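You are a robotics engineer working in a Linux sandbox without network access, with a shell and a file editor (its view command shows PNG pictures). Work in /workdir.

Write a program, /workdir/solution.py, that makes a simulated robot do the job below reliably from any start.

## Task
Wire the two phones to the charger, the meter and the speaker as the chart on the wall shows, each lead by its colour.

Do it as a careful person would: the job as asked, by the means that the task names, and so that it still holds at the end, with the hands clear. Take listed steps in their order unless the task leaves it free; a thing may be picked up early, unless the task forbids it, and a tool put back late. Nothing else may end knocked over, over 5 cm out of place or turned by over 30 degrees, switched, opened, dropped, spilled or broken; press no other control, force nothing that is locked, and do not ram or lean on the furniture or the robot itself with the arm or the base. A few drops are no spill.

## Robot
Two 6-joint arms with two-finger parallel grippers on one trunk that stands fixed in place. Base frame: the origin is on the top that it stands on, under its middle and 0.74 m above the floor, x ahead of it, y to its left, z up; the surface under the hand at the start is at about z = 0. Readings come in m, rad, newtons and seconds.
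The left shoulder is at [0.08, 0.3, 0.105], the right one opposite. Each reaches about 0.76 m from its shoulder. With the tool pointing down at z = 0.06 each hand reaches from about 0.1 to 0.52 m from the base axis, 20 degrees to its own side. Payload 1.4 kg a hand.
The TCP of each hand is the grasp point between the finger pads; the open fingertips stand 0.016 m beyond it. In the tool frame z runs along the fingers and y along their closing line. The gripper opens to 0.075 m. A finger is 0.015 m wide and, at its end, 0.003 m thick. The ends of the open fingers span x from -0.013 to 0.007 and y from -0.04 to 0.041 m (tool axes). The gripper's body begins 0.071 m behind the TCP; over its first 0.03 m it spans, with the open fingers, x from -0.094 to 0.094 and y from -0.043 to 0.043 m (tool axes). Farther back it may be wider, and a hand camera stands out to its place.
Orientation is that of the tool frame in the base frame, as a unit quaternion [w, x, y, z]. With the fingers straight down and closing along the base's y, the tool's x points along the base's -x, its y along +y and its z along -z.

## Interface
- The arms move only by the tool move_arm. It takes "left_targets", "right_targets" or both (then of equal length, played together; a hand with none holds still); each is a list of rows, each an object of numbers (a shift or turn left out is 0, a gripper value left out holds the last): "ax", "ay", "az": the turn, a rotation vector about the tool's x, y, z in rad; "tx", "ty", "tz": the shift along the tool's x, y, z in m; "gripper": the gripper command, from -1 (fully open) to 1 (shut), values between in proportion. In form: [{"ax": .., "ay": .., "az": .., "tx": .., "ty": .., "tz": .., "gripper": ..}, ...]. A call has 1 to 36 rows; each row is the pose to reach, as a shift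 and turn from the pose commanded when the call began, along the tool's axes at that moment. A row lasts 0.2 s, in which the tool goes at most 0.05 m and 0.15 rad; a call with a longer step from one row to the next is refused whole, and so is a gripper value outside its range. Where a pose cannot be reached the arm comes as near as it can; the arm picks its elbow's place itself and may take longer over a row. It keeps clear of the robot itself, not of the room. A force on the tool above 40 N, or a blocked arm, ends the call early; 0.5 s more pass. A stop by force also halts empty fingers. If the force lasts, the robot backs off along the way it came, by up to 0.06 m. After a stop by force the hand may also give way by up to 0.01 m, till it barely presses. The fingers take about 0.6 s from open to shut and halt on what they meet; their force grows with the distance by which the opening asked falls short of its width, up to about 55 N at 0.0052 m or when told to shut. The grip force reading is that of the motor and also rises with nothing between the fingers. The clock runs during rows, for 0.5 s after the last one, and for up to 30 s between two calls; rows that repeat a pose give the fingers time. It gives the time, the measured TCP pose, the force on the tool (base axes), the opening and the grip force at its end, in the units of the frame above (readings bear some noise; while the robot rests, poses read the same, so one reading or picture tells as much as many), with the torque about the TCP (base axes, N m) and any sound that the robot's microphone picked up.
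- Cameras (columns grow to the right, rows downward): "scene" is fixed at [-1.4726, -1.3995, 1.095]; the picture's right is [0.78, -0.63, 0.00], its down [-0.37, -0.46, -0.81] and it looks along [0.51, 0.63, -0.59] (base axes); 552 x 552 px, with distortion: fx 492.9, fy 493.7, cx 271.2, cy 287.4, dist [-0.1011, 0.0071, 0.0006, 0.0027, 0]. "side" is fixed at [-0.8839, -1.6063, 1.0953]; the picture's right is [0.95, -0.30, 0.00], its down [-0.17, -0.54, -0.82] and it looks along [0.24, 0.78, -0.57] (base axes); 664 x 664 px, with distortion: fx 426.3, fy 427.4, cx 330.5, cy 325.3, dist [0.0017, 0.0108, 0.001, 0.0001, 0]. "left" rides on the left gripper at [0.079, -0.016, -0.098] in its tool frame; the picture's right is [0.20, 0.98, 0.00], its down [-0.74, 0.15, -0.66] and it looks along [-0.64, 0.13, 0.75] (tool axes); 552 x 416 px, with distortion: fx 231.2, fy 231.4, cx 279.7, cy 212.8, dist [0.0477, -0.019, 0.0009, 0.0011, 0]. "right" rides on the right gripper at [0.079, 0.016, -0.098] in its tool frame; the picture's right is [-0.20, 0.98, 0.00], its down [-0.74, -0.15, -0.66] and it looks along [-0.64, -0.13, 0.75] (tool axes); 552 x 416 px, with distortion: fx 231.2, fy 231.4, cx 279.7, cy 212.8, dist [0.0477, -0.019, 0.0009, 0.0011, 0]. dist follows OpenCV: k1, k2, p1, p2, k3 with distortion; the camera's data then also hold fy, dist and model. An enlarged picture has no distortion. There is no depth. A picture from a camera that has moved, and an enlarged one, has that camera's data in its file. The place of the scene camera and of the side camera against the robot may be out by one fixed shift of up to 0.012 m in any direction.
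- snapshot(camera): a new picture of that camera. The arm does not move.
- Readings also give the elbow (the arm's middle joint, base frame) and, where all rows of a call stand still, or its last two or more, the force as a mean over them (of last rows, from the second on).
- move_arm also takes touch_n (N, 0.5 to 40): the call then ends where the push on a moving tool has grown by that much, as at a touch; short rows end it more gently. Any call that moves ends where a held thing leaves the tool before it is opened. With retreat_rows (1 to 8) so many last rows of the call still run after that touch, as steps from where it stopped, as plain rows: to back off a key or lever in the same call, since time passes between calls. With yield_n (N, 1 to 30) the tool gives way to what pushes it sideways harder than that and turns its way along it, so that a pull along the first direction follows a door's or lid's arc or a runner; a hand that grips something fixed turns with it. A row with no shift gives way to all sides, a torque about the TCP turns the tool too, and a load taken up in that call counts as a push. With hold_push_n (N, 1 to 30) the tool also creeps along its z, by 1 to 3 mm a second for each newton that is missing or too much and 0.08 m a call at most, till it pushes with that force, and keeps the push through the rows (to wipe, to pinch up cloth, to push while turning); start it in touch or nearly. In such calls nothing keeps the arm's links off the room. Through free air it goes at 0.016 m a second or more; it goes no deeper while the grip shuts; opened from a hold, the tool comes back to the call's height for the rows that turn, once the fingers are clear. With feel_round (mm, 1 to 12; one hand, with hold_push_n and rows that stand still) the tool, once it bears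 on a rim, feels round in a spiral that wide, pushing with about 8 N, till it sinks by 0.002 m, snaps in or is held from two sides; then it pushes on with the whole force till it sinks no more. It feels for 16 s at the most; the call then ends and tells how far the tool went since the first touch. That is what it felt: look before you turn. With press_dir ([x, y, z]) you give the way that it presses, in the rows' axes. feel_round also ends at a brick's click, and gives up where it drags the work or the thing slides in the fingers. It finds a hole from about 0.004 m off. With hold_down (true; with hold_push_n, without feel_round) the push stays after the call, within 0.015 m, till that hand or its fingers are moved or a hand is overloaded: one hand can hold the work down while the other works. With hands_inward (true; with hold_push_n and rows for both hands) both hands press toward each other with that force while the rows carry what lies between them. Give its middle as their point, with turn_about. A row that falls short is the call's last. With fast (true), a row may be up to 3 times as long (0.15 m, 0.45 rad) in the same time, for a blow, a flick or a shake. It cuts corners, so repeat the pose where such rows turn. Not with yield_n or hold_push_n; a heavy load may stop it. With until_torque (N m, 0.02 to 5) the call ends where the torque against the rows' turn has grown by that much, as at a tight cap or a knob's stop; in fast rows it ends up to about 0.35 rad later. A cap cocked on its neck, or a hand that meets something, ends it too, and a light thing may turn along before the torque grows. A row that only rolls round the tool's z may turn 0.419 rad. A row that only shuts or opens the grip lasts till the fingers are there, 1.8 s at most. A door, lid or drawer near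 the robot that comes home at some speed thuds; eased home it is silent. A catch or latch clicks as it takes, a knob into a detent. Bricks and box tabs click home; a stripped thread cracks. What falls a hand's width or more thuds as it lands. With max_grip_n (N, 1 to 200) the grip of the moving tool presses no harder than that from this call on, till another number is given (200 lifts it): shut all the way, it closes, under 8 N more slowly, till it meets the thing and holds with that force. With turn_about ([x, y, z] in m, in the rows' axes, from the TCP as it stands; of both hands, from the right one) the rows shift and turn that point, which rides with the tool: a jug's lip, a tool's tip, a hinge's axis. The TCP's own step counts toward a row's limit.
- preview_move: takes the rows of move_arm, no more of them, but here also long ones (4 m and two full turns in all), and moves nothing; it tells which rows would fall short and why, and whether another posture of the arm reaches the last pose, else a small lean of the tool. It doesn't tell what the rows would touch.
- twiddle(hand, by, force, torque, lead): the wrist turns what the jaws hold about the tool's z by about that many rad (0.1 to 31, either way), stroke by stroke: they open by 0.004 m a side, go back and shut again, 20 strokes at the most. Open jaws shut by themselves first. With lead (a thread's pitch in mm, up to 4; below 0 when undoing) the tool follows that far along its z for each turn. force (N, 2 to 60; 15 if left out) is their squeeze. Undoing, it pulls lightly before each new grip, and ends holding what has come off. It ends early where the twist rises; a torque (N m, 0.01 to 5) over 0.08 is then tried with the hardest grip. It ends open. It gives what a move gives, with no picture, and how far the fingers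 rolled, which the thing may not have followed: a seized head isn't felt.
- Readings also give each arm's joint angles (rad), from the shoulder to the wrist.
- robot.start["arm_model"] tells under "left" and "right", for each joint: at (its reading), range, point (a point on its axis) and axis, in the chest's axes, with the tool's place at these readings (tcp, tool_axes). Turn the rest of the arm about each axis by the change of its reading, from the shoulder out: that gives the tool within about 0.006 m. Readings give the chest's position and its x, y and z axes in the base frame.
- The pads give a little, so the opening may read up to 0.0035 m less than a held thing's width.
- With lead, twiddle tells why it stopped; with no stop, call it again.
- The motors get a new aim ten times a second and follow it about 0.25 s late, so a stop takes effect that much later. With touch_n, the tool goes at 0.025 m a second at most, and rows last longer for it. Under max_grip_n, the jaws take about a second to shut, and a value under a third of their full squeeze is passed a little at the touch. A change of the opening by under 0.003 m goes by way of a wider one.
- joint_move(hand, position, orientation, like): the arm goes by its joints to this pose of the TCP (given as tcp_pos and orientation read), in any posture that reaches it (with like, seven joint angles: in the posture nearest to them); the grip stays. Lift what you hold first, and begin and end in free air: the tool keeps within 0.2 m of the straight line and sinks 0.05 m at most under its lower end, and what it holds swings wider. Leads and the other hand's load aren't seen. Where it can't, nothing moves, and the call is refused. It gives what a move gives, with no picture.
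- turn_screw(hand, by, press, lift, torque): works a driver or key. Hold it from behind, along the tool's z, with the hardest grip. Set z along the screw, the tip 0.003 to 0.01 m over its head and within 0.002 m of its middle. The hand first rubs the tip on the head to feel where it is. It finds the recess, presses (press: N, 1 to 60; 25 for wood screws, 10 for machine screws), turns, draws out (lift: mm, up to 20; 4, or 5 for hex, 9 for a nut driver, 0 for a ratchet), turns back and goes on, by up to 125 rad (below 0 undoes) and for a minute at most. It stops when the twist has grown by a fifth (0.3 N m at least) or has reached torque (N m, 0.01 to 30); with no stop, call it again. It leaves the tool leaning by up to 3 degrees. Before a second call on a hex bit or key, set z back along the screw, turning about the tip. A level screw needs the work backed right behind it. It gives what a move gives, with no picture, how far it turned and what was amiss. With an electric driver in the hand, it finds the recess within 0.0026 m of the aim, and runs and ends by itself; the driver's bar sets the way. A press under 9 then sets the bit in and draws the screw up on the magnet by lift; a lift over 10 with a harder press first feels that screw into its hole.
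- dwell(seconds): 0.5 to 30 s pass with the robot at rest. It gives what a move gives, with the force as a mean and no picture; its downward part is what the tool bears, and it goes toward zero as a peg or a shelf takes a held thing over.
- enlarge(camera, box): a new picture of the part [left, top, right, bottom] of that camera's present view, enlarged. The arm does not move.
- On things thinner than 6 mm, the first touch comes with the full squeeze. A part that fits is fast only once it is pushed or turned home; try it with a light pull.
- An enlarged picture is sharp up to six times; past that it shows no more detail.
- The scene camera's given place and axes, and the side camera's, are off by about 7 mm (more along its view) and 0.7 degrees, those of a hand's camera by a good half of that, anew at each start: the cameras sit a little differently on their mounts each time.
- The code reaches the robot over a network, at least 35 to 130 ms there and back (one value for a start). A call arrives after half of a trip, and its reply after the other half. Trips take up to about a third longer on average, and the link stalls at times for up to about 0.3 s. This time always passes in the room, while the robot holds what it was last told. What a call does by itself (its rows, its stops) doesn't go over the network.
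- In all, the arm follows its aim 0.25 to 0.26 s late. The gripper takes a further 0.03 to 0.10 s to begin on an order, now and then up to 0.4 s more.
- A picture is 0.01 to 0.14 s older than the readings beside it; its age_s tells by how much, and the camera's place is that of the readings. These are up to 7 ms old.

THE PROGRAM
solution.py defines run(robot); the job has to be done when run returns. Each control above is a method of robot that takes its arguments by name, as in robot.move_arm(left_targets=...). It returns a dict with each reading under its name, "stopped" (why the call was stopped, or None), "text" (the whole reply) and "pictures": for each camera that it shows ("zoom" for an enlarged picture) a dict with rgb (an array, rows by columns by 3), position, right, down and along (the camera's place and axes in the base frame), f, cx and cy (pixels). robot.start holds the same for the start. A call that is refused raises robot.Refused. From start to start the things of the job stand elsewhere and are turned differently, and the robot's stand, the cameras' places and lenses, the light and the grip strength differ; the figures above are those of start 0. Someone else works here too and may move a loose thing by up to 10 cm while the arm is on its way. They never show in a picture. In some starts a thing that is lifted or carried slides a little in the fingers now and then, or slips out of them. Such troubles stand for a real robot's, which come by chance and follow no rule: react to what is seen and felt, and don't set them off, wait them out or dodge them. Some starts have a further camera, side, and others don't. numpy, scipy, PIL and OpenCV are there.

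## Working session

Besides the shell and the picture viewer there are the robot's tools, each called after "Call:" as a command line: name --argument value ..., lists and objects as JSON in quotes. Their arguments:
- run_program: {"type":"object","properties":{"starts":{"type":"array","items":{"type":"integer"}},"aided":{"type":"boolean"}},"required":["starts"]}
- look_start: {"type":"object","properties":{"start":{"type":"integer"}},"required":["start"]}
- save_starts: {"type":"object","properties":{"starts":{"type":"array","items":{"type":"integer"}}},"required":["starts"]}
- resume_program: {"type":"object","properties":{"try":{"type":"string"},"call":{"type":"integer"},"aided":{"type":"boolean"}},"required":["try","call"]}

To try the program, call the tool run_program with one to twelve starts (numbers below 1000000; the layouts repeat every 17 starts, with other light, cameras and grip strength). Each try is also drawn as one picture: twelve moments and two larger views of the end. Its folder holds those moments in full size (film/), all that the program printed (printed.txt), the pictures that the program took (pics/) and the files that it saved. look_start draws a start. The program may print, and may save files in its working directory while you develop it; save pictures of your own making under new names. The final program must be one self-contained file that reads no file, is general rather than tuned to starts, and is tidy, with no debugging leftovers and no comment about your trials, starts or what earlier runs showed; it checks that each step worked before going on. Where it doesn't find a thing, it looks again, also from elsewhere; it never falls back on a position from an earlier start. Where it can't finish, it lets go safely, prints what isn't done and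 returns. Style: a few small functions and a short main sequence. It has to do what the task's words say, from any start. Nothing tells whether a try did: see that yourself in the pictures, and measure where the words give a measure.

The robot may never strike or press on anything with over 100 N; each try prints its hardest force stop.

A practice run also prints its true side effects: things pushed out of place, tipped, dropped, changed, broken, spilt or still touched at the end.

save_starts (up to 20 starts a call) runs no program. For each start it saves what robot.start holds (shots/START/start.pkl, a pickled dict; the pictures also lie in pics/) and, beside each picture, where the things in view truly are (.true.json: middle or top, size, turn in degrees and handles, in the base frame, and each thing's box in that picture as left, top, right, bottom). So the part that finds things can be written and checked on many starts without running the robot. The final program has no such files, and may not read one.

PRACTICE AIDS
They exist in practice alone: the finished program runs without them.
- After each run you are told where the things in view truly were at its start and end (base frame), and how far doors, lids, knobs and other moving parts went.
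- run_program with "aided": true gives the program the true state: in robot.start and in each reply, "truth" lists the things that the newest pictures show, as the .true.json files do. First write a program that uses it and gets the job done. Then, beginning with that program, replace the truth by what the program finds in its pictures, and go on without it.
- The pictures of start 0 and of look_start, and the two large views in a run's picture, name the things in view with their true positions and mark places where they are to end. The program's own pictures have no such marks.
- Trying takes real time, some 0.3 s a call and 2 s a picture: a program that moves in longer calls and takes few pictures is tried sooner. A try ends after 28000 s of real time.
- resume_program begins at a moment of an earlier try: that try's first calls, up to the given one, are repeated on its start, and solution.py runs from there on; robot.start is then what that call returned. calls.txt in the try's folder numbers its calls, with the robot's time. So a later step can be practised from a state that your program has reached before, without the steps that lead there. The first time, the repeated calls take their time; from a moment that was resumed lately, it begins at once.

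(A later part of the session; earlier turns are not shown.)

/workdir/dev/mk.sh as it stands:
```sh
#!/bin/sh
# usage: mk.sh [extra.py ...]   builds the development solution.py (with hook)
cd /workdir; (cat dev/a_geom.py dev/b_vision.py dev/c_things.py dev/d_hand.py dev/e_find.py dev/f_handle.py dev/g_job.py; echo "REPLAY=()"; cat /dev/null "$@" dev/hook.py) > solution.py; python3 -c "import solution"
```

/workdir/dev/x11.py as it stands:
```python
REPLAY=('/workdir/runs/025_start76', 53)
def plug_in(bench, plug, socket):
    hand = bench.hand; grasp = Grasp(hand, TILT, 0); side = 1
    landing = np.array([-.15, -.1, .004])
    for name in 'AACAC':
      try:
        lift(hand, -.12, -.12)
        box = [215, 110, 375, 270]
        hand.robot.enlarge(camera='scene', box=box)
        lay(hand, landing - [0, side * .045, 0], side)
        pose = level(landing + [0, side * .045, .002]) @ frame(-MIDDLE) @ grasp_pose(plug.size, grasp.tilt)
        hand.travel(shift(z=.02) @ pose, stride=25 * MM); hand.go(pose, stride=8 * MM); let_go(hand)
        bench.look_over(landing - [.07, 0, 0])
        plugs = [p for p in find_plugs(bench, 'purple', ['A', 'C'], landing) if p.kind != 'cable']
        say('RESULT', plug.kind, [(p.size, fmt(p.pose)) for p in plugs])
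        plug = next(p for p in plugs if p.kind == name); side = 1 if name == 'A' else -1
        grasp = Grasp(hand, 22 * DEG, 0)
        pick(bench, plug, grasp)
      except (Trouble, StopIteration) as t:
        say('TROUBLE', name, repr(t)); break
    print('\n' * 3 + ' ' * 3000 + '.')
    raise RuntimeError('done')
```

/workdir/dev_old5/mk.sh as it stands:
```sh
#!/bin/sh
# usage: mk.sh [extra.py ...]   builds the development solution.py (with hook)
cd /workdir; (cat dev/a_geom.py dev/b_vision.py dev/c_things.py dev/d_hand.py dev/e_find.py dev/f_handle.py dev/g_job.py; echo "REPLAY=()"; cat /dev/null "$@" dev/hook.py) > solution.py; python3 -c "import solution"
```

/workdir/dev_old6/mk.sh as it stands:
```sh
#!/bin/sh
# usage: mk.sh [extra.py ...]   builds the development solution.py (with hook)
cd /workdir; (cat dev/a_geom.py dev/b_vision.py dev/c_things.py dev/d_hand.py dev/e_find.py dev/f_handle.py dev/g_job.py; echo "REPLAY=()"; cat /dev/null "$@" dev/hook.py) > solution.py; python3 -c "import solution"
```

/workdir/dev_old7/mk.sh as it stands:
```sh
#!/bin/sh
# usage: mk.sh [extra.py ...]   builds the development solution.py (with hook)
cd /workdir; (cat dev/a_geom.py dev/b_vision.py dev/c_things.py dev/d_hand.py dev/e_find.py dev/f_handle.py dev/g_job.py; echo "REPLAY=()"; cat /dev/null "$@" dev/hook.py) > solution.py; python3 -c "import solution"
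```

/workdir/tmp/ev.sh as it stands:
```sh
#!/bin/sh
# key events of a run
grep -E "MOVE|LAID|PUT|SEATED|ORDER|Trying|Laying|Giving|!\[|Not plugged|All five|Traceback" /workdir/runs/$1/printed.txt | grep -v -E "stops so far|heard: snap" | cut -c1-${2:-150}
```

```bash
cd /workdir && cat dev/a_geom.py dev/b_vision.py dev/c_things.py
```

```text
"""Wire two phones, a charger, a meter and a speaker with five coloured leads, as the wall chart shows.

Poses are 4 x 4 matrices in metres. The world frame is the shelf's: x points into the devices, whose
faces lie at x = 0, and z = 0 is the table. A plug's frame sits in the middle of the front of its
body, with x along its metal tip, so that it equals the socket's frame once the plug is home.
"""
from collections import Counter, namedtuple
from contextlib import suppress
from itertools import islice, product

import cv2
import numpy as np
from numpy.linalg import inv, norm
from scipy.spatial.transform import Rotation

MM = 0.001
DEG = np.pi / 180
RNG = np.random.default_rng(0)


class Trouble(Exception):
    """A step did not work."""


# ---------------------------------------------------------------- geometry

def rot(vector):
    return cv2.Rodrigues(np.array(vector, float))[0]


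def frame(place=(0, 0, 0), axes=np.eye(3)):
    pose = np.eye(4)
    pose[:3, :3], pose[:3, 3] = axes, place
    return pose


def shift(x=0., y=0., z=0.):
    return frame((x, y, z))


def nudge(step):
    """The pose for a shift and a rotation vector."""
    return frame(step[:3], rot(step[3:]))


def gap(a, b):
    """The shift and rotation vector from pose a to pose b, in a's axes."""
    step = inv(a) @ b
    return np.r_[step[:3, 3], Rotation.from_matrix(step[:3, :3]).as_rotvec()]


def level(place, yaw=0.):
    return frame(place, rot([0, 0, yaw]))


def tool(place, yaw=0., tilt=0.):
    """A tool pose whose fingers point down, and forward by tilt."""
    return level(place, yaw) @ frame(axes=rot([0, np.pi - tilt, 0]))


def heading(pose):
    """The yaw of a plug or a tool, taken from its y axis."""
    return np.arctan2(-pose[0, 1], pose[1, 1])


def carry(pose, points):
    return np.asarray(points) @ np.swapaxes(pose[..., :3, :3], -1, -2) + (
        pose[:3, 3] if pose.ndim == 2 else pose[:, None, :3, 3])


def unit(v):
    return v / (norm(v, axis=-1, keepdims=True) + 1e-12)


def dot(a, b):
    return (a * b).sum(-1)


def grid(*axes):
    return np.stack(np.meshgrid(*axes, indexing='ij'), -1).reshape(-1, len(axes))


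# ---------------------------------------------------------------- pictures

# hue and its half width in degrees, least and most saturation, most brightness
TINTS = {'red': (3, 9, .5, 2, 2), 'orange': (22, 7, .58, 2, 2), 'yellow': (48, 9, .6, 2, 2),
         'wood': (37, 8, .28, .62, 2), 'green': (122, 30, .18, .48, 2), 'pink': (342, 18, .18, .48, 2),
         'purple': (275, 22, .3, 2, 2), 'blue': (223, 14, .38, 2, 2), 'black': (0, 200, -1, .4, .25),
         'grey': (0, 200, -1, .26, 2), 'any': (0, 200, -1, 2, 2)}
TINT = {name: i for i, name in enumerate(TINTS)}
TINT_TABLE = np.array(list(TINTS.values()), np.float32)
TABLE_COLOUR = np.float32([.285, .4, .295])  # pictures are balanced so that the green table has this colour


def likeness(hsv, tint):
    """How well colours match a tint, from 0 to 1."""
    hue, width, low, high, bright = np.moveaxis(TINT_TABLE[tint], -1, 0)
    off = np.abs((hsv[..., 0] - hue + 180) % 360 - 180)
    room = np.minimum(np.minimum(hsv[..., 1] - low, high - hsv[..., 1]), 2 * (bright - hsv[..., 2]))
    return np.clip((width - off) / 6 + .5, 0, 1) * np.clip(room / .1 + .5, 0, 1)


def peek(image, pixels):
    """The image's values at these pixels; zero outside it."""
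    flat = pixels.reshape(len(pixels), -1, 2).astype(np.float32)
    return cv2.remap(image, flat, None, cv2.INTER_LINEAR).reshape(pixels.shape[:-1] + image.shape[2:])


def balance(rgb, gains):
    """Gains that give the table its standard colour; the given ones if it is hardly in view."""
    some = cv2.blur(rgb.astype(np.float32), (5, 5))[::4, ::4]
    hsv = cv2.cvtColor(some, cv2.COLOR_RGB2HSV)
    table = some[(np.abs(hsv[..., 0] - 105) < 40) & (hsv[..., 1] > .22) & (hsv[..., 2] > .6 * hsv[..., 2].mean())]
    if gains is None:
        return TABLE_COLOUR / np.median(table, 0)
    if len(table) < .1 * hsv[..., 0].size:
        return gains
    return gains * TABLE_COLOUR[1] / (gains[1] * np.median(table[:, 1]))


class Picture:
    """An undistorted picture with its camera's pose; free is 0 where the gripper covers it."""

    def __init__(self, shot, pose, gains):
        self.rgb = cv2.GaussianBlur(shot['rgb'] * gains, (0, 0), .7)
        self.hsv = cv2.cvtColor(self.rgb, cv2.COLOR_RGB2HSV)
        self.f, self.centre, self.pose = shot['f'], np.array([shot['cx'], shot['cy']]), pose
        self.free = np.ones(self.rgb.shape[:2], np.float32)

    def project(self, points):
        """Pixels of points given in the camera's frame."""
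        return self.centre + self.f * points[..., :2] / np.maximum(points[..., 2:], MM)

    def pixels(self, points):
        return self.project(carry(inv(self.pose), points))

    def cover(self, points, margin):
        """Mark the hull of these points as covered."""
        hull = cv2.convexHull(np.rint(self.pixels(points)).astype(np.int32))
        cv2.fillConvexPoly(self.free, hull, 0)
        cv2.polylines(self.free, [hull], True, 0, max(1, int(2 * margin * self.f / .12)))

    def match(self, spots, poses, blur):
        """For each pose, how well spots (x, y, z, tint, weight) show their tints."""
        total = 0
        for tint in np.unique(spots[:, 3]):
            like = cv2.GaussianBlur((likeness(self.hsv, int(tint)) - .5) * self.free, (0, 0), blur)
            some = spots[spots[:, 3] == tint]
            total = total + peek(like, self.pixels(carry(poses, some[:, :3]))) @ some[:, 4]
        return 2 * total / np.abs(spots[:, 4]).sum()


def spots(tint, weight, xs, ys, zs):
    return grid(xs, ys, zs, [TINT[tint]], [weight])


# ---------------------------------------------------------------- fitting shapes to pictures

EDGE = np.dtype([('at', float, 3), ('n1', float, 3), ('n2', float, 3), ('radius', float),
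                 ('inside', int), ('outside', int), ('weight', float), ('hole', bool)])


def box_edges(low, high, radius, inside, outside='any', step=4 * MM, keep=lambda normal: True):
    """Samples along the rounded edges of a box, each with the normals of its two faces."""
    low, high, rows = np.add(low, radius), np.subtract(high, radius), []
    for axis, s1, s2 in grid(range(3), (-1, 1), (-1, 1)):
        n1, n2 = s1 * np.eye(3)[axis - 1], s2 * np.eye(3)[axis - 2]
        count = int(round((high - low)[axis] / step)) * keep(n1 + n2)
        for i in range(count):
            at = np.where(n1 + n2 > 0, high, low)
            at[axis] = low[axis] + (i + .5) / count * (high - low)[axis]
            rows.append((at, n1, n2, radius, TINT[inside], TINT[outside], 1, False))
    return np.array(rows, EDGE)


def corner_edges(low, high, radius, inside):
    """Samples on the rounded corners of a box."""
    rows = []
    for *signs, axis, angle in grid((-1, 1), (-1, 1), (-1, 1), range(3), (30, 60)):
        pole, side = (np.roll(v, axis) * signs for v in ([1, 0, 0], [0, np.cos(angle * DEG), np.sin(angle * DEG)]))
        at = np.where(np.greater(signs, 0), high - radius, low + radius)
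        rows.append((at, pole, side, radius, TINT[inside], TINT['any'], 1, False))
    return np.array(rows, EDGE)


def patch_edges(corners, normal, inside, outside, count, hole=False):
    """Samples round a flat patch."""
    rows = []
    for a, b in zip(corners, np.roll(corners, -1, 0)):
        out = unit(np.cross(b - a, normal))
        out *= np.sign(out @ (a - corners.mean(0)))
        for t in np.linspace(0, 1, count + 2)[1:-1]:
            rows.append((a + t * (b - a), normal, unit(.01 * out - normal), 0, TINT[inside], TINT[outside],
                         1 + hole, hole))
    return np.array(rows, EDGE)


class Shape:
    """Edge samples, and boxes (low and high corner) that can hide them.

    Side faces seen at a flatter angle than glance only mirror what lies behind them, and count as unseen.
    """

    def __init__(self, edges, solids, glance=0.):
        self.edges, self.solids, self.glance = np.concatenate(edges), np.array(solids), glance

    def outline(self, picture, pose):
        """The samples that are seen, with their points and outward normals in the camera's frame."""
        view, edges = inv(picture.pose) @ pose, self.edges
        eye = inv(view)[:3, 3]
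        sight = unit(edges['at'] - eye)
        out = unit(np.cross(np.cross(edges['n1'], edges['n2']), sight))
        out *= np.sign(dot(out, edges['n1'] + edges['n2']))[:, None]
        at = edges['at'] + edges['radius'][:, None] * out
        hits = (self.solids - (at + .5 * MM * out)[:, None, None]) / (eye - at + 1e-9)[:, None, None]
        hidden = (np.maximum(hits.min(2).max(2), .005) < np.minimum(hits.max(2).min(2), 1)).any(1)
        at = carry(view, at)
        first, second = (dot(edges[n], sight) + self.glance * edges[n][:, 1] ** 2 < 0 for n in ('n1', 'n2'))
        seen = (first != second) & ~hidden & (at[:, 2] > .03)
        seen &= peek(picture.free, picture.project(at)) > .99
        return edges[seen], at[seen], out[seen] @ view[:3, :3].T


def find_edges(picture, edges, pixels, normals, reach, blur):
    """Along each normal, the three likeliest edges: their distances in pixels and their strengths."""
    steps = np.arange(-reach - 3., reach + 4) * blur
    line = pixels[:, None] + steps[:, None] * normals[:, None]
    side = 1.5 * blur * normals[:, None, ::-1] * [1, -1]
    colour = sum(peek(picture.rgb, line + s * side) for s in (-1, 0, 1)) / 3
    hsv = cv2.cvtColor(colour, cv2.COLOR_RGB2HSV)
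    inside, outside = likeness(hsv, edges['inside'][:, None]), likeness(hsv, edges['outside'][:, None])
    change = colour[:, 2:] - colour[:, :-2]
    dark, telling = edges['hole'][:, None], edges['inside'][:, None] < TINT['black']
    slope = np.where(dark, np.maximum(change.sum(2), 0) / 1.7, norm(change, axis=2))
    free = peek(picture.free, line) > .99
    gate = inside[:, :-6] * outside[:, 6:] * (1 - .9 * telling * inside[:, 6:]) * free[:, :-6] * free[:, 6:]
    peak = (slope[:, 2:-2] >= slope[:, 1:-3]) & (slope[:, 2:-2] >= slope[:, 3:-1])
    strength = np.sqrt(slope[:, 2:-2] * gate * peak / (colour[:, 3:-3].max(2) + .1))
    strength *= np.where(dark, np.sqrt(strength / (strength.max(1, keepdims=True) + 1e-9)), 1)
    i, j = np.arange(len(edges))[:, None], np.argsort(-strength, 1)[:, :3]
    before, at, after = (slope[i, j + k] for k in (1, 2, 3))
    distance = steps[3:-3][j] + blur * np.clip(.5 * (before - after) / (before - 2 * at + after - 1e-9), -.5, .5)
    return distance, np.clip(strength[i, j] / .2 - .7, 0, 1.5)


def edge_equations(shape, picture, pose, reach):
    """Edges found near the shape's outline, and how each moves (in pixels) with a step of the pose."""
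    edges, at, out = shape.outline(picture, pose)
    if len(edges) < 4:
        return None
    scale = picture.f / at[:, 2]
    blur = max(1., .17 * MM * np.median(scale))
    distance, strength = find_edges(picture, edges, picture.project(at), unit(out[:, :2]),
                                    int(np.clip(reach * np.median(scale) / blur, 2, 50)), blur)
    own = out @ (inv(picture.pose) @ pose)[:3, :3]
    rates = np.c_[own, np.cross(edges['at'], own)] * (scale / norm(out[:, :2], axis=1))[:, None]
    return distance, strength, rates, scale, .3 * edges['weight']


def fit(shape, pictures, prior, spread, reaches, start=None):
    """The shape's pose, its covariance and the share of its outline that lies on edges.

    spread is the covariance of the prior in the shape's axes; reaches are the search distances in mm.
    """
    pose, stiffness = prior if start is None else start, inv(spread)
    for reach in np.multiply(reaches, MM):
        parts = [p for p in (edge_equations(shape, picture, pose, reach) for picture in pictures) if p]
        if not parts:
            return prior, spread, 0.
        distance, strength, rates, scale, weight = map(np.concatenate, zip(*parts))
        moved, loose = gap(prior, pose), rates / (reach * scale[:, None])
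        steps = RNG.multivariate_normal(np.zeros(6), inv(stiffness + loose.T @ loose * 24 / len(rates)),
                                        48 if reach > MM else 1, method='cholesky')
        steps[0] = 0
        for share in (.4, .3, .2, .15, .1, .1, .07, .07):
            width = np.maximum(.6, reach * scale * share)[:, None]
            miss = distance - (steps @ rates.T)[..., None]
            pull = strength / (1 + (miss / width) ** 2 / 2) ** 2
            support = pull.sum(2) + .3
            pull *= weight[:, None] / width ** 2 / support[..., None]
            hessian = (rates.T * pull.sum(2)[:, None]) @ rates + stiffness
            slope = (pull * miss).sum(2) @ rates - (steps + moved) @ stiffness
            steps += np.linalg.solve(hessian, slope[..., None])[..., 0]
        best = np.argmax(np.log(support) @ weight - dot((steps + moved) @ stiffness, steps + moved) / 2)
        pose = pose @ nudge(steps[best])
    close = np.abs(miss[best]) < np.maximum(1, .15 * MM * scale)[:, None]
    return pose, inv(hessian[best]), (close & (strength > 0)).any(1).mean()


def spread(shifts, turns, about=(0, 0, 0)):
    """The covariance of a pose that is unsure by shifts (mm) and by turns (degrees) about a point."""
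    lever = np.eye(6)
    lever[:3, 3:] = np.cross(np.eye(3), about)
    return lever @ np.diag(np.r_[np.ones(3) * shifts * MM, np.ones(3) * turns * DEG] ** 2) @ lever.T


# ---------------------------------------------------------------- the things (sizes in mm)

SHELF_TOP, SHELF_FRONT, SHELF_ENDS = 30, -3.5, (-307.4, 227.7)
# y of the middle, width, depth, height, edge radius, tint
DEVICES = {'speaker': (175, 84, 70, 72, 2.8, 'grey'), 'white phone': (78, 66, 135, 15, 3.8, 'any'),
           'charger': (-40, 126, 90, 44, 3.4, 'grey'), 'meter': (-166, 84, 60, 44, 3.7, 'yellow'),
           'pink phone': (-263, 66, 135, 15, 3.8, 'pink')}
# device, kind, y, z
SOCKETS = {'speaker 5 V': ('speaker', 'barrel', 195, 45), 'speaker AUX': ('speaker', 'jack', 155, 45),
           'white phone jack': ('white phone', 'jack', 97, 36.6), 'white phone USB': ('white phone', 'C', 70, 36.6),
           'charger 5 V': ('charger', 'barrel', 2, 45), 'charger 1': ('charger', 'A', -40, 45),
           'charger 2': ('charger', 'A', -82, 45), 'meter IN': ('meter', 'C', -146, 45),
           'meter OUT': ('meter', 'A', -186, 45), 'pink phone USB': ('pink phone', 'C', -263, 36.6)}
# half width and half height of the dark opening
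OPENINGS = {'barrel': (2.7, 2.7), 'jack': (2, 2), 'A': (6.37, 2.46), 'C': (4.85, 1.8)}
# width and height of the body, length of the metal tip
PLUGS = {'barrel': (11, 11, 10), 'jack': (10, 10, 14), 'A': (16, 9, 9), 'C': (13, 8, 7)}
BODY = 26 * MM
MIDDLE = np.array([-BODY / 2, 0, 0])


def opening_edges(kind, y, z):
    wide, high = OPENINGS[kind]
    if wide == high:
        angles = np.arange(12) * np.pi / 6
        ring, count = np.c_[np.cos(angles), np.sin(angles)] / np.cos(np.pi / 12), 1
    else:
        ring, count = np.array([[-1, -1], [1, -1], [1, 1], [-1, 1]]), 4
    corners = np.c_[0 * ring[:, 0], ring * [wide, high] + [y, z]] * MM
    return patch_edges(corners, [-1, 0, 0], 'any', 'any', count, hole=True)


def device_box(name):
    y, width, depth, height = DEVICES[name][:4]
    return np.array([[0, y - width / 2, SHELF_TOP], [depth, y + width / 2, SHELF_TOP + height]]) * MM


def device_edges(name):
    """A device's openings and its outline above the cradle, or a phone's screen."""
    (low, high), (radius, tint) = device_box(name), DEVICES[name][4:]
    parts = [opening_edges(*socket[1:]) for socket in SOCKETS.values() if socket[0] == name]
    if 'phone' in name:
        screen = grid((low[0] + 4 * MM, high[0] - 3 * MM), (low[1] + 4.1 * MM, high[1] - 4.1 * MM), [high[2]])
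        return parts + [patch_edges(screen[[0, 1, 3, 2]], [0, 0, 1], 'grey', 'any', 14)]
    outline = box_edges(low, high, radius * MM, tint, keep=lambda normal: normal[2] >= 0)
    return parts + [outline[outline['at'][:, 2] > 40 * MM]]


def shelf_shape():
    board = np.array([[SHELF_FRONT, SHELF_ENDS[0], 0], [140, SHELF_ENDS[1], SHELF_TOP]]) * MM
    edges = [box_edges(*board, .3 * MM, 'wood', 'green', 5 * MM, lambda normal: normal[0] < 0 and normal[2] <= 0)]
    edges += [part for name in DEVICES for part in device_edges(name)]
    return Shape(edges, np.array([board] + [device_box(name) for name in DEVICES]) + [[1.2 * MM], [-1.2 * MM]])


def shelf_spots():
    along = np.linspace(*SHELF_ENDS, 32)[1:-1]
    parts = [spots('wood', 1, [SHELF_FRONT], along, (4, 26)), spots('green', 1, (-9, -20), along, [0]),
             spots('green', 1, [SHELF_FRONT], np.add(SHELF_ENDS, (-5, 5)), (5, 10, 15))]
    for y, width, _, height, _, tint in DEVICES.values():
        across = y + np.linspace(-.42, .42, 6) * width
        parts.append(spots('grey' if tint == 'any' else tint, 1 + (tint in ('yellow', 'pink')), [0], across,
                           SHELF_TOP + height * np.array([.2, .55, .85])))
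    return np.vstack(parts) * [MM, MM, MM, 1, 1]


def plug_box(size):
    return np.array([[-BODY, -size[0] / 2 * MM, -size[1] / 2 * MM], [0, size[0] / 2 * MM, size[1] / 2 * MM]])


def plug_shape(size, colour):
    """A plug's body. It is glossy, so its rim and any face seen at a flat angle take on other colours."""
    body, neck = plug_box(size), np.array([[-9, -2.9, -2.9], [0, 2.9, 2.9]]) * MM - [BODY, 0, 0]
    edges, black = np.r_[box_edges(*body, 2 * MM, colour, step=MM), corner_edges(*body, 2 * MM, colour)], colour == 'black'
    edges['radius'] -= (.27 if black else .1) * MM
    edges['inside'][black | (edges['at'][:, 2] > 0) & (edges['at'][:, 0] > -3 * MM)] = TINT['any']
    edges['hole'] = black
    return Shape([edges], [body + [[.8 * MM], [-.8 * MM]], neck], .2 * black)


def plug_spots(colour):
    """Points on a plug and its cable, and round it, about the middle of its body."""
    return np.vstack([spots(colour, 1, np.linspace(-10, 10, 7), (-3.5, 0, 3.5), [0]),
                      spots(colour, 2, (-15, -19, -23, -27), [0], [0]),
                      spots(colour, -1, (-8, 0, 8), (-13, 13), [0]),
                      spots(colour, -1, (-22, -28), (-8, 8), [0]),
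                      spots(colour, -1.5, (19, 23), (-3, 0, 3), [0])]) * [MM, MM, MM, 1, 1]


def middle(pose):
    """The middle of a plug's body."""
    return carry(pose, MIDDLE)


def socket_pose(name):
    return shift(0, *np.multiply(SOCKETS[name][2:], MM))


SHELF = shelf_shape()
```

```bash
cd /workdir && cat dev/d_hand.py dev/e_find.py dev/hook.py
```

```text
# ---------------------------------------------------------------- a hand and its camera

FULL_WIDTH = 75 * MM
FINGERTIP = np.array([7, 1.1, 16]) * MM  # the corner nearest the camera, from the finger's inner face
# cuts through a finger: z, least and most x, least and most y from its inner face
FINGER = [grid((xa, xb), (ya, yb), [z]) * MM for z, xa, xb, ya, yb in (
    (16, -6, 7, 0, 2.3), (-11.5, -31, 7.6, .5, 7), (-38, -52, 8, 2, 17.5), (-70, -60, 10, 3, 32))]
PALM = grid((-20, 30), (-45, 45), (-66, -90)) * MM
JOINT_SLACK = .025  # a turn that takes up a joint's friction and play
ELBOW_STRAIGHT = .3  # an arm is hard to steer near this angle
WHOLE_VIEW = [20, 30, 540, 416]
TRAVEL_HEIGHT = .095
ROW_KEYS, LONGEST_ROW = ('tx', 'ty', 'tz', 'ax', 'ay', 'az'), (.046, .138, .16)


def camera_pose(shot):
    return frame(shot['position'], Rotation.from_matrix(np.c_[shot['right'], shot['down'], shot['along']]).as_matrix())


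def aloft(pose):
    return shift(z=max(TRAVEL_HEIGHT - pose[2, 3], 0)) @ pose


class Hand:
    """One arm. Its readings are off, so a Kalman filter learns their errors from pictures of the shelf.

    The errors are six joint offsets, six joint sags, the tool's mounting and the shelf's place.
    """

    def __init__(self, robot, side):
        self.robot, self.side, self.reply = robot, side, robot.start
        self.outward = 1 if side == 'left' else -1
        model, joints = robot.start['arm_model'][side], [0, 1, 3, 4, 5, 6]
        chest = np.array(robot.start['chest position'])
        self.zero, self.limits = np.array(model['at'])[joints], np.array(model['range'])[joints]
        self.limits[2, 0] = ELBOW_STRAIGHT + .2
        self.points, self.axes = np.array(model['point'])[joints] + chest, unit(np.array(model['axis'])[joints])
        self.tip = frame(model['tcp'] + chest, Rotation.from_matrix(np.transpose(model['tool_axes'])).as_matrix())
        self.lens = robot.start['pictures'][side]
        self.eye = inv(self.reading()) @ camera_pose(self.lens)
        self.gains = balance(self.lens['rgb'], None)
        self.errors = np.r_[np.zeros(18), .44, .1, 0]
        self.doubt = np.diag(np.r_[.05, [.03] * 5, [.1] * 6, [.004] * 3, [.01] * 3, .04, .09, .002] ** 2)
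        self.learnt_at, self.shut, self.heard = np.eye(4), False, ''

    def read(self, name):
        return np.array(self.reply[f'{self.side}_{name}'])

    def reading(self):
        return frame(self.read('tcp_pos'), Rotation.from_quat(np.roll(self.read('orientation'), -1)).as_matrix())

    def forward(self, joints):
        """The tool's pose at these joint angles, and its Jacobian."""
        pose, axes, points = np.eye(4), [], []
        for axis, point, angle in zip(self.axes, self.points, joints - self.zero):
            axes.append(pose[:3, :3] @ axis)
            points.append(carry(pose, point))
            turn = rot(axis * angle)
            pose = pose @ frame(point - turn @ point, turn)
        pose = pose @ self.tip
        return pose, np.hstack([np.cross(axes, pose[:3, 3] - points), axes]).T

    def true_pose(self, joints, errors=None):
        errors = self.errors if errors is None else errors
        pose, rates = self.forward(joints)
        load = rates[2] + np.cross(rates[3:].T, -.1 * pose[:3, 2])[:, 2]
        return frame(-errors[18:]) @ self.forward(joints + errors[:6] + errors[6:12] * load)[0] @ nudge(errors[12:18])

    def solve(self, target, model, joints):
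        """The joint angles at which the model gives the target pose, or None."""
        for _ in range(40):
            pose = model(joints)
            miss = (gap(pose, target).reshape(2, 3) @ pose[:3, :3].T).ravel()
            if norm(miss) < 5e-5:
                return joints
            rates = self.forward(joints)[1]
            step = np.linalg.solve(rates.T @ rates + 1e-5 * np.eye(6), rates.T @ miss)
            joints = joints + step * min(1, .4 / np.abs(step).max())
            joints[2] = max(joints[2], ELBOW_STRAIGHT)
        return None

    def reach(self, target, joints):
        """The joint angles near these that truly bring the tool to the target."""
        joints = self.solve(target, self.true_pose, joints)
        if joints is None:
            raise Trouble('a place is out of reach')
        return joints

    def joints(self):
        rough = self.read('joint angles')[[0, 1, 3, 4, 5, 6]]
        exact = self.solve(self.reading(), lambda joints: self.forward(joints)[0], rough)
        return rough if exact is None else exact

    def pose(self):
        return self.true_pose(self.joints())

    def leeway(self, *targets):
        """How far the joints stay from their limits at these poses, in radians.

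        Negative if a pose is out of reach, or brings the gripper close to the shoulder or the trunk.
        """
        least = 1.
        for target in targets:
            gripper = carry(target, [[0, 0, 0], [0, 0, -.13], self.eye[:3, 3]]) + self.errors[18:]
            shoulder = np.clip(gripper, [*self.points[0, :2], 0], [*self.points[0, :2], .18])
            cramped = gripper[0, 0] < .17 or norm(gripper[:, :2], axis=1).min() < .095
            cramped |= norm(gripper - shoulder, axis=1).min() < .13
            joints = None if cramped else self.solve(target, self.true_pose, self.zero)
            if joints is None:
                return -1.
            least = min(least, *(joints - self.limits[:, 0]), *(self.limits[:, 1] - joints))
        return least

    def unsureness(self):
        """The pose's rates of change with the errors, and its covariance, in the tool's axes."""
        joints = self.joints()
        pose = self.true_pose(joints)
        rates = np.transpose([gap(pose, self.true_pose(joints, self.errors + step)) / MM for step in np.eye(21) * MM])
        return rates, rates @ self.doubt @ rates.T + spread(1.2, .25)

    def learn(self, measured, covariance):
        """Update the errors from a measured pose of the tool, unless it is much like the last one."""
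        if norm(gap(self.learnt_at, measured) * [1, 1, 1, .1, .1, .1]) < 15 * MM:
            return
        before = self.errors
        for _ in range(2):
            rates, expected = self.unsureness()
            gain = self.doubt @ rates.T @ inv(expected + 4 * covariance)
            self.errors = before + gain @ (gap(self.pose(), measured) + rates @ (self.errors - before))
        self.doubt, self.learnt_at = self.doubt - gain @ rates @ self.doubt, measured

    def play(self, path, grip=None, **options):
        """Move as the joints do along a path that begins where they are, while the fingers go to an opening."""
        poses = [self.forward(path[0])[0]]
        for a, b in zip(path, path[1:]):
            way = norm(gap(poses[-1], self.forward(b)[0]).reshape(2, 3), axis=1)
            count = 1 + int(max(np.r_[way, np.abs(b - a).max()] / LONGEST_ROW))
            poses += [self.forward(joints)[0] for joints in np.linspace(a, b, count + 1)[1:]]
        for i in range(0, len(poses) - 1, 36):
            rows = [dict(zip(ROW_KEYS, gap(poses[i], pose).tolist())) for pose in poses[i + 1:i + 37]]
            if grip is not None:
                rows[0]['gripper'], self.shut = float(1 - 2 * grip / FULL_WIDTH), not grip
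            self.reply = self.robot.move_arm(**{f'{self.side}_targets': rows}, **options)
            self.heard += self.reply.get('heard') or ''
            if self.reply['stopped']:
                raise Trouble(self.reply['stopped'])

    def open(self, width):
        self.play([self.joints()] * 3, grip=width)

    def close(self, force):
        self.play([self.joints()] * 3, grip=0, max_grip_n=force)

    def holds(self):
        return self.shut and self.read('width') > 4 * MM

    def go(self, *targets, stride=35 * MM, grip=None):
        """Move through these poses on straight lines, turning about the vertical the way that the wrist can."""
        path, here = [self.joints()], self.pose()
        for target in targets:
            yaws = np.array([heading(here), heading(target)])
            a, b = (level((0, 0, 0), -yaw) @ frame(axes=pose[:3, :3]) for yaw, pose in zip(yaws, (here, target)))
            way, lean = target[:3, 3] - here[:3, 3], gap(a, b)
            count = int(max(norm(way) / stride, (norm(lean) + np.ptp(yaws)) / (3.7 * stride))) + 1
            for t in np.arange(1, count + 1) / count:
                waypoint = level(here[:3, 3] + t * way, yaws @ [1 - t, t]) @ a @ nudge(t * lean)
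                joints = self.solve(waypoint, self.true_pose, path[-1])
                path += [] if joints is None else [joints]
            here = target
        path.append(self.reach(here, path[-1]))
        self.play([path[0], *np.clip(path[1:], *(self.limits + [.02, -.02]).T)], grip)

    def travel(self, *targets, **options):
        """Go up, over to the first pose, down to it and on through the others."""
        high = [aloft(pose) for pose in (self.pose(), targets[0]) if pose[2, 3] < TRAVEL_HEIGHT - .01]
        self.go(*high, *targets, **options)

    def park(self):
        self.travel(tool(np.array([.27, .42 * self.outward, .17]) - self.errors[18:], 0, 25 * DEG))

    def glide(self, step, run_up):
        """Move by a small step, but arrive along run_up, so that every joint's friction acts as last time."""
        joints, pose = self.joints(), self.pose() @ nudge(step)
        end, start = self.reach(pose, joints), self.reach(frame(-run_up) @ pose, joints)
        way = np.copysign(np.maximum(np.abs(end - start), JOINT_SLACK), end - start)
        self.play([joints, *(end - t * way for t in (1, 1, .7, .45, .25, .1, 0, 0))])

    def look(self, point=None, size=None):
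        """A picture of the whole view, or one enlarged to show so many metres round a point."""
        pose, box = self.pose(), WHOLE_VIEW
        if point is not None:
            x, y, z = carry(inv(pose @ self.eye), point)
            half = np.clip(self.lens['f'] * size / z / 2, 46, 260) * np.array([1, .755])
            centre = np.array([self.lens['cx'], self.lens['cy']]) + self.lens['f'] * np.array([x, y]) / z
            centre = np.clip(centre, half, [552, 416] - half)
            box = np.rint(np.r_[centre - half, centre + half]).astype(int).tolist()
        reply = self.robot.enlarge(camera=self.side, box=box)
        shot = reply['pictures']['zoom']
        self.heard += reply.get('heard') or ''
        self.gains = balance(shot['rgb'], self.gains)
        return self.hide_fingers(Picture(shot, pose @ self.eye, self.gains))

    def hide_fingers(self, picture, sides=(-1, 1)):
        pose = picture.pose @ inv(self.eye)
        picture.free[:] = 1
        picture.cover(carry(pose, PALM), MM)
        for side in sides:
            for cuts in zip(FINGER, FINGER[1:]):
                picture.cover(carry(pose, (np.vstack(cuts) + [0, self.read('width') / 2, 0]) * [1, side, 1]), .7 * MM)
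        return picture

    def calibrate_eye(self):
        """Place the camera by where it sees the open fingertips, dark against the wall."""
        picture = self.look(carry(self.pose(), FINGERTIP * [1, 0, 1]), .12)
        bright, view, lhs, rhs = picture.hsv[..., 2], inv(self.eye), [], []
        dark = (bright < (np.percentile(bright, 3) + np.median(bright)) / 2).astype(np.uint8)
        for side in (-1, 1):
            point = carry(view, (FINGERTIP + [0, self.read('width') / 2, 0]) * [1, side, 1])
            (x, y), r = picture.project(point).astype(int), int(16 * MM * picture.f / point[2])
            left, top = max(x - r, 0), max(y - r, 0)
            labels = cv2.connectedComponents(dark[top:y + 2 * r, left:x + r])[1]
            if not labels[-1].any():
                raise Trouble('a fingertip is not to be seen')
            rows, columns = np.nonzero(labels == np.bincount(labels[-1][labels[-1] > 0]).argmax())
            end = rows <= rows.min() + .6 * MM * picture.f / point[2]
            seen = np.array([columns[end].mean() + left, rows.min() + top - .5])
            across = np.c_[np.eye(2), (picture.centre - seen) / picture.f]
            lhs.append(across @ view[:3, :3])
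            rhs.append(across @ point)
        correction = frame(np.linalg.lstsq(np.vstack(lhs), np.concatenate(rhs), rcond=None)[0])
        if norm(correction[:3, 3]) > 20 * MM:
            raise Trouble('the fingertips are not where they should be')
        self.eye = correction @ self.eye


# ---------------------------------------------------------------- finding things

LEAD_COLOURS = ('black', 'blue', 'orange', 'purple', 'red')
# maps with a point for each millimetre
TABLE = np.dstack(np.broadcast_arrays(np.c_[-450:-5], np.r_[-420:520], 4)) * MM
WALL = np.dstack(np.broadcast_arrays(200, np.r_[300:-350:-1], np.c_[80:350])) * MM
# size is the body's width and height as it lies; a stretch of cable counts as a thin plug with the real one ahead
Plug = namedtuple('Plug', 'colour kind size pose ahead', defaults=[np.eye(4)])


class TopView(Picture):
    """A picture redrawn as a map of the table, as if under even light."""

    def __init__(self, picture):
        pixels, self.pose = picture.pixels(TABLE), picture.pose
        self.free = np.float32(peek(picture.free, pixels) > .99)
        rgb = np.where(self.free[..., None], peek(picture.rgb, pixels), TABLE_COLOUR)
        self.hsv = cv2.cvtColor(rgb, cv2.COLOR_RGB2HSV)
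        light = cv2.medianBlur(np.uint8(np.clip(self.hsv[..., 2] * 255, 1, 255)), 31)
        self.hsv[..., 2] *= TABLE_COLOUR[1] * 255 / light

    @staticmethod
    def pixels(points):
        return (points - TABLE[0, 0])[..., 1::-1] / MM

    def shows(self, tint):
        return likeness(self.hsv, TINT[tint]) * self.free

    def search(self, marks, seeds, least):
        """The level poses at these seeds where the marks match best, each well away from the better ones."""
        turns = np.array([level((0, 0, 0), yaw) for yaw in np.arange(-180, 180, 10) * DEG])
        poses, found = np.tile(turns, (len(seeds), 1, 1)), []
        poses[:, :3, 3] = np.repeat(seeds, len(turns), 0)
        scores = self.match(marks, poses, .5) if len(seeds) else np.zeros(1)
        while scores.max() > least and len(found) < 4:
            best = poses[scores.argmax()]
            found.append(best @ frame(-MIDDLE))
            near = np.abs(carry(inv(best), poses[:, :3, 3]))
            scores[(near[:, 0] < 24 * MM) & (near[:, 1] < 10 * MM)] = 0
        return found


def in_axes(covariance, pose):
    """A covariance given in a pose's axes, in those of its parent frame."""
    turn = np.kron(np.eye(2), pose[:3, :3])
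    turn[:3, 3:] = np.cross(np.eye(3), pose[:3, 3]) @ pose[:3, :3]
    return turn @ covariance @ turn.T


def guess_shelf(picture, covariance):
    """The shelf's rough pose, by its colours."""
    mean, wide, marks = np.zeros(6), covariance, shelf_spots()
    for blur, count in zip(np.geomspace(6, 1, 10), [6000] + [800] * 9):
        steps = RNG.multivariate_normal(mean, wide, count)
        poses = np.array([nudge(step) for step in steps])
        score = 150 * picture.match(marks, poses, blur * picture.f / 250) - .3 * dot(steps @ inv(covariance), steps)
        best = steps[np.argsort(-score)[:60]]
        wide = .75 * (best - mean).T @ (best - mean) / len(best) + .15 * wide
        mean = best.mean(0)
    return nudge(mean)


def see_shelf(hand, picture):
    """Fit the shelf, learn the arm's errors from it and correct the picture's pose; tells if it worked."""
    pose = hand.pose()
    covariance = in_axes(hand.unsureness()[1], pose)
    lost, fits = np.trace(hand.doubt[18:, 18:]) > 9e-3, []
    for attempt in range(3):
        start = guess_shelf(picture, covariance) if attempt or lost else None
        fits.append(fit(SHELF, [picture], np.eye(4), 4 * covariance, (8, 5, 3, 2, 1), start))
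        shelf, unsure, share = max(fits, key=lambda found: found[2])
        say('  shelf', attempt, round(share, 2), len(SHELF.outline(picture, shelf)[0]), fmt(gap(pose, inv(shelf) @ pose)))  #D
        if share > (.55 if attempt < 2 or lost else .42) and len(SHELF.outline(picture, shelf)[0]) > 40:
            picture.pose = inv(shelf) @ picture.pose
            hand.learn(inv(shelf) @ pose, in_axes(unsure, inv(pose) @ shelf))
            return True
    show('noshelf', picture, (SHELF, np.eye(4)))  #D
    return False


def chart_colours(picture):
    """The colours of the chart's lines from left to right, where all ten run side by side; or None."""
    rgb = peek(picture.rgb * picture.free[..., None], picture.pixels(WALL))
    hsv = cv2.cvtColor(rgb, cv2.COLOR_RGB2HSV)
    paper = cv2.morphologyEx(rgb.min(2), cv2.MORPH_CLOSE, np.ones((1, 17)))
    ink = (rgb.min(2) > 0) & (rgb.min(2) < .6 * paper)
    like = np.dstack([ink * .1] + [likeness(hsv * [1, 1, 0], TINT[colour]) for colour in LEAD_COLOURS[1:]])
    votes = Counter()
    for marks, row in zip(ink, like):
        runs = np.split(row, np.flatnonzero(np.diff(marks, prepend=False)))[1::2]
        lines = tuple(LEAD_COLOURS[run.mean(0).argmax()] for run in runs if 1 < len(run) < 15)
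        votes[lines] += sorted(lines) == sorted(2 * LEAD_COLOURS)
    lines, count = votes.most_common(1)[0]
    say('chart', lines, count)  #D
    return lines if count > 5 else None


def spot_plugs(view, colour, least):
    """The poses of what looks like a plug of this colour lying on the table, best first."""
    like = view.shows(colour)
    thick = (cv2.blur(like, (7, 7)) * (cv2.blur(like, (35, 35)) < .6))[::2, ::2]
    return view.search(plug_spots(colour), TABLE[::2, ::2][thick > max(.6, np.sort(thick, None)[-600])], least)


def spot_cable(view, colour, near, plug_pose):
    """Stretches of a plug's cable that lie near a pose and have bare table on both sides, nearest first."""
    along = np.linspace(-12, 12, 7)
    marks = np.vstack([spots(colour, 2, along, [0], [0]), spots('green', 1, along, (-10, -6.5, 6.5, 10), [0])])
    seeds = TABLE[(view.shows(colour) > .5) & (norm(TABLE - middle(near), axis=2) < 35 * MM)]
    parts = [part if part[:3, 0] @ near[:3, 0] > 0 else part @ level(2 * MIDDLE, np.pi)
             for part in view.search(marks * [MM, MM, MM, 1, 1], seeds, .7)]
    parts.sort(key=lambda part: norm(middle(part) - middle(near)))
    return [Plug(colour, 'cable', (4, 4), shift(z=-2 * MM) @ part, inv(part) @ plug_pose) for part in parts]


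def examine(picture, colour, sizes, near):
    """The plug that lies near a point, with whichever of these sizes (and their kinds) fits best; or None.

    Its cable may hold it rolled to a side or nose down.
    """
    guesses = [pose for pose in spot_plugs(TopView(picture), colour, .4) if norm(middle(pose) - near) < 25 * MM]
    best, least = None, .65
    for guess, (roll, pitch), size in product(guesses[:1], ((0, 0), (0, 22), (30, 5), (-30, 5)), sizes):
        doubt = .12 * bool(pitch)
        if least + doubt < 1:
            place = np.r_[middle(guess)[:2], (size[1] / 2 + pitch / 4 + abs(roll) / 20) * MM]
            prior = level(place, heading(guess)) @ frame(axes=rot([roll * DEG, pitch * DEG, 0])) @ frame(-MIDDLE)
            pose, _, share = fit(plug_shape(size, colour), [picture], prior, spread((4, 4, 2), (6, 6, 10), MIDDLE),
                                 (5, 3, 2, 1))
            say('  examine', colour, size, roll, pitch, fmt(pose), round(share, 2))  #D
            if share - doubt > least:
                best, least = Plug(colour, sizes[size], size, pose), share - doubt
    show('examine', picture, *([(plug_shape(best.size, colour), best.pose)] if best else []))  #D
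    return best


def covered(picture, plug):
    """Whether another lead lies across the plug."""
    top = grid(np.arange(-25, -6, .5), np.arange(-3, 3.5, .5), [plug.size[1] / 2]) * MM
    hsv = peek(picture.hsv, picture.pixels(carry(plug.pose, top)).reshape(38, -1, 2))
    say('  covered', {c: round(float(cv2.blur(likeness(hsv, TINT[c]), (5, 5)).max()), 2) for c in LEAD_COLOURS if c != plug.colour})  #D
    return any(cv2.blur(likeness(hsv, TINT[colour]), (5, 5)).max() > .7 for colour in {*LEAD_COLOURS} - {plug.colour})


def crowded(picture, plug):
    """Whether anything lies beside the plug, where the fingers would catch it."""
    half = plug.size[0] / 2
    picture.cover(carry(plug.pose, grid(*plug_box(plug.size).T)), 0)
    beside = grid(np.arange(-27, -5, .5), np.r_[-half - 7:-half - 1:.5, half + 1.5:half + 7.5:.5], [0]) * MM
    pixels = picture.pixels(carry(plug.pose, beside) * [1, 1, 0] + [0, 0, 2 * MM]).reshape(44, -1, 2)
    other = (1 - likeness(peek(picture.hsv, pixels), TINT['green'])) * peek(picture.free, pixels)
    say('  crowded', round(float(cv2.blur(other, (4, 6)).max()), 2))  #D
    return cv2.blur(other, (4, 6)).max() > .7

# ---- development hook
import pickle, time, os, traceback
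np.set_printoptions(suppress=True, precision=2, linewidth=200)
class Rec:
    def __init__(s, robot, replay=None, upto=0):
        s.robot = robot; s.log = []; s.replay = []; s.Refused = getattr(robot, 'Refused', Exception)
        if replay:
            s.start, log = load_log(replay); s.replay = log[:upto]
        else: s.start = robot.start
    def __getattr__(s, name):
        def call(**k):
            if len(s.log) > 950: raise RuntimeError('development cap')
            if s.replay:
                n, k0, r = s.replay.pop(0); assert n == name, (n, name, len(s.log))
            else:
                if s.robot is None: raise SystemExit('log over')
                r = getattr(s.robot, name)(**k)
            s.log.append((name, k, r))
            for l in r['text'].split('\n'):
                if name != 'enlarge' and not l.startswith(('stops so far', 'left_', 'right_', 'chest', 'clock', 'left joints', 'right joints')): print('  ![%d]' % len(s.log), l[:300])
            return r
        return call
    def dump(s):
        log = []
        for n, k, r in s.log:
            r = dict(r); r.pop('text', None) if False else None
            if r.get('pictures'): r['pictures'] = {c: dict(p, rgb=cv2.imencode('.png', p['rgb'])[1]) for c, p in r['pictures'].items()}
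            log.append((n, k, r))
        pickle.dump((s.start, log), open('log.pkl', 'wb'))
def load_log(path):
    start, log = pickle.load(open(path + '/log.pkl', 'rb'))
    for n, k, r in log:
        for p in (r.get('pictures') or {}).values(): p['rgb'] = cv2.imdecode(p['rgb'], 1)
    return start, log
def draw(picture, items, s=1.5):
    im = cv2.resize((np.clip(picture.rgb,0,1) ** .8 * 255 * (.7 + .3 * picture.free[..., None])).astype(np.uint8)[:, :, ::-1], None, fx=s, fy=s, interpolation=cv2.INTER_CUBIC)
    for shape, pose in items:
        for u in picture.project(shape.outline(picture, pose)[1]):
            cv2.circle(im, tuple(int(v) for v in np.clip((u + .5) * s * 16 - 8, -1e6, 1e6)), 16, (255, 255, 0), -1, cv2.LINE_AA, 4)
    return np.ascontiguousarray(np.rot90(im, 2))
def show(name, picture, *items):
    cv2.imwrite('d%03d_%s.jpg' % (len(REC.log), name), draw(picture, items))
def fmt(pose_or_step):
    v = gap(np.eye(4), pose_or_step) if np.ndim(pose_or_step) == 2 else pose_or_step
    return '[%.1f %.1f %.1f | %.1f %.1f %.1f]' % (*(v[:3] / MM), *(v[3:] / DEG))
def say(*a): print('[%d]' % len(REC.log), *a)
_main = run
def run(robot):
    global REC
    REC = Rec(robot, *REPLAY)
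    try: _main(REC)
    except Exception: traceback.print_exc(file=__import__('sys').stdout)
    finally:
        if robot is not None: REC.dump()
```

```bash
cd /workdir && sed -i 's/box = \[215, 110, 375, 270\]/box = [330, 90, 480, 240]/' dev/x11.py && sh dev/mk.sh dev/x11.py && sh tmp/ev.sh 025_start76 200 | head -80
```

```text
[38] ORDER purple {'black': ['orange'], 'blue': ['orange', 'red'], 'orange': ['purple', 'red'], 'purple': [], 'red': ['black', 'orange']}
[42] MOVE purple meter OUT (16, 9) [-61.6 -152.8 3.2 | 0.5 -0.3 -18.0] True right 40 0 cost 0.08 [   0. -186.] 58.8
[49] LAID 1 [-120. -240.]
[70] SEATED meter OUT
[75] MOVE purple pink phone USB (8, 13) [-124.9 -234.8 6.3 | -5.2 1.5 -26.2] False right 22 0 cost 1.73 None 112.5
[82] PUT [-120. -100.    4.] 0 0.013
[89] MOVE purple pink phone USB (8, 13) [-100.4 -150.0 7.5 | 24.2 -3.2 -20.7] False right 22 0 cost 1.73 None 134.5
[96] PUT [-180. -250.    4.] 0 0.108
[103] MOVE purple pink phone USB (8, 13) [-155.5 -260.2 4.3 | 4.0 17.0 -35.2] False right 22 0 cost 1.73 None 155.3
Trying again: one purple plug is no longer where it was
[110] MOVE purple pink phone USB (4, 4) [-192.5 -221.3 2.0 | 0.0 0.0 -60.0] False right 5 0 cost 2.32 None 164.2
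[116] PUT [-140. -320.    4.] -40 0.187
[123] MOVE purple pink phone USB (8, 13) [-143.9 -332.7 6.6 | -17.2 10.4 -55.3] False right 22 0 cost 1.73 None 184.3
[130] PUT [-120. -100.    4.] 0 0.011
[137] MOVE purple pink phone USB (8, 13) [-119.5 -182.1 4.0 | 10.0 -0.7 -44.3] False right 22 0 cost 1.73 None 210.2
[144] PUT [-180. -250.    4.] 0 0.113
[151] MOVE purple pink phone USB (4, 4) [-206.5 -227.3 2.0 | 0.0 0.0 -60.0] False right 5 0 cost 2.32 None 234.2
  ![156] stopped in row 2 (right hand): the held thing left the tool; the commanded pose is now the measured one
Trying again: stopped in row 2 (right hand): the held thing left the tool; the commanded pose is now the measured one
[161] MOVE purple pink phone USB (8, 13) [-162.9 -269.0 4.9 | 2.3 8.2 -35.1] False right 22 0 cost 1.73 None 249.1
Trying again: one purple plug is no longer where it was
[168] MOVE purple pink phone USB (4, 4) [-213.7 -214.8 2.0 | 0.0 0.0 -80.0] False right 5 0 cost 2.32 None 258.4
  ![173] stopped in row 2 (right hand): the held thing left the tool; the commanded pose is now the measured one
Trying again: stopped in row 2 (right hand): the held thing left the tool; the commanded pose is now the measured one
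[182] ORDER black {'black': ['orange'], 'blue': ['orange'], 'orange': ['red'], 'red': ['black', 'orange']}
[186] MOVE orange charger 2 (16, 9) [-75.0 114.2 3.9 | 0.3 -0.2 -6.7] False left 22 0 cost 0.90 [-100.  390.] 286.8
[193] LAID 1 [-120.  310.]
[197] PUT [-120.  390.    4.] 0 0.0
[208] ORDER black {'black': [], 'blue': [], 'orange': ['red'], 'red': ['black']}
[213] MOVE black white phone jack (10, 10) [-67.7 163.1 6.4 | 0.1 -0.2 -0.6] True left 40 0 cost 0.03 [ 0. 97.] 345.8
[220] LAID -1 [-120.  180.]
[243] SEATED white phone jack
[248] MOVE black speaker AUX (10, 10) [-113.9 198.6 5.3 | 1.7 0.7 42.5] True left 40 0 cost 0.03 None 403.1
[274] SEATED speaker AUX
[283] ORDER blue {'blue': [], 'orange': ['red'], 'red': []}
[287] MOVE blue white phone USB (13, 8) [-28.4 -285.1 3.9 | 0.0 0.8 8.0] False right 22 0 cost 1.04 [ 0.   55.03] 452.1
[294] LAID 1 [-120.  -20.]
[298] PUT [-120.   40.    4.] 0 0.025
[307] MOVE blue white phone USB (13, 8) [-105.1 32.4 2.9 | 1.2 0.5 -15.4] True left 40 0 cost 0.06 [ 0. 70.] 503.8
[314] LAID 1 [-110.  -30.]
[337] SEATED white phone USB
[342] MOVE blue charger 1 (16, 9) [-111.0 -34.7 3.3 | 1.7 0.8 -43.8] True left 40 0 cost -0.00 None 557.4
[370] SEATED charger 1
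[379] ORDER red {'orange': ['red'], 'red': []}
[387] MOVE red charger 5 V (11, 11) [-68.7 -95.3 6.2 | 4.7 -5.2 89.1] True right 40 0 cost 0.25 [0. 2.] 615.0
[394] LAID -1 [-200.   60.]
[398] PUT [-130.  -70.    4.] 0 0.063
[407] MOVE red speaker 5 V (11, 11) [-112.5 -69.7 4.4 | -0.2 0.4 6.5] True left 40 0 cost 0.49 [  0. 195.] 662.4
[414] LAID 1 [-110.  130.]
[441] SEATED speaker 5 V
[446] MOVE red charger 5 V (11, 11) [-144.6 96.0 3.6 | 6.3 7.9 -97.7] True left 40 0 cost 0.03 None 725.6
[470] SEATED charger 5 V
[479] ORDER orange {'orange': []}
[484] MOVE orange meter IN (13, 8) [-109.4 316.7 4.1 | 0.6 0.3 -21.7] True left 40 0 cost 0.24 [   0. -146.] 779.9
[491] LAID -1 [-120.  -70.]
[514] SEATED meter IN
[519] MOVE orange charger 2 (16, 9) [-95.6 -51.7 4.4 | -1.8 2.5 34.4] True left 40 0 cost -0.00 None 842.9
[549] SEATED charger 2
[574] ORDER purple {'purple': []}
[578] MOVE purple pink phone USB (8, 13) [-184.4 -287.9 4.5 | 1.7 3.6 -58.4] False right 22 0 cost 1.73 None 913.4
[585] PUT [-100. -110.    4.] 0 0.077
[592] MOVE purple pink phone USB (8, 13) [-87.3 -90.3 5.5 | 0.3 2.5 47.2] False right 22 0 cost 1.73 None 938.8
[599] PUT [-120. -270.    4.] 0 0.004
[606] MOVE purple pink phone USB (8, 13) [-91.1 -268.8 5.6 | 0.8 0.4 -28.2] False right 22 0 cost 1.73 None 961.4
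[613] PUT [-120. -110.    4.] 40 0.061
[620] MOVE purple pink phone USB (8, 13) [-98.7 -103.3 5.3 | -1.9 4.7 58.3] False right 22 0 cost 1.73 None 986.0
[627] PUT [-120. -270.    4.] 0 0.004
[634] MOVE purple pink phone USB (8, 13) [-100.1 -286.5 5.5 | 0.7 0.5 -36.0] False right 22 0 cost 1.73 None 1011.0
[641] PUT [-120. -110.    4.] 0 0.056
[648] MOVE purple pink phone USB (8, 13) [-111.0 -90.3 5.3 | 1.0 8.0 58.0] False right 22 0 cost 1.73 None 1033.2
[655] PUT [-120. -270.    4.] 0 0.004
[662] MOVE purple pink phone USB (8, 13) [-88.8 -269.1 5.7 | 0.7 -0.2 -22.4] False right 22 0 cost 1.73 None 1056.6
[669] PUT [-120. -110.    4.] 0 0.057
[676] MOVE purple pink phone USB (8, 13) [-100.8 -89.1 6.1 | 13.5 12.9 47.6] False right 22 0 cost 1.73 None 1079.1
[683] PUT [-120. -270.    4.] 0 0.004
[690] MOVE purple pink phone USB (8, 13) [-94.3 -266.0 6.9 | 23.9 -1.8 -15.1] False right 22 0 cost 1.73 None 1102.7
[697] PUT [-120. -110.    4.] 40 0.056
[704] MOVE purple pink phone USB (8, 13) [-101.2 -105.5 5.0 | -2.2 7.0 49.8] False right 22 0 cost 1.73 None 1128.8
[711] PUT [-120. -270.    4.] 0 0.004
[738] ORDER purple {'purple': []}
```

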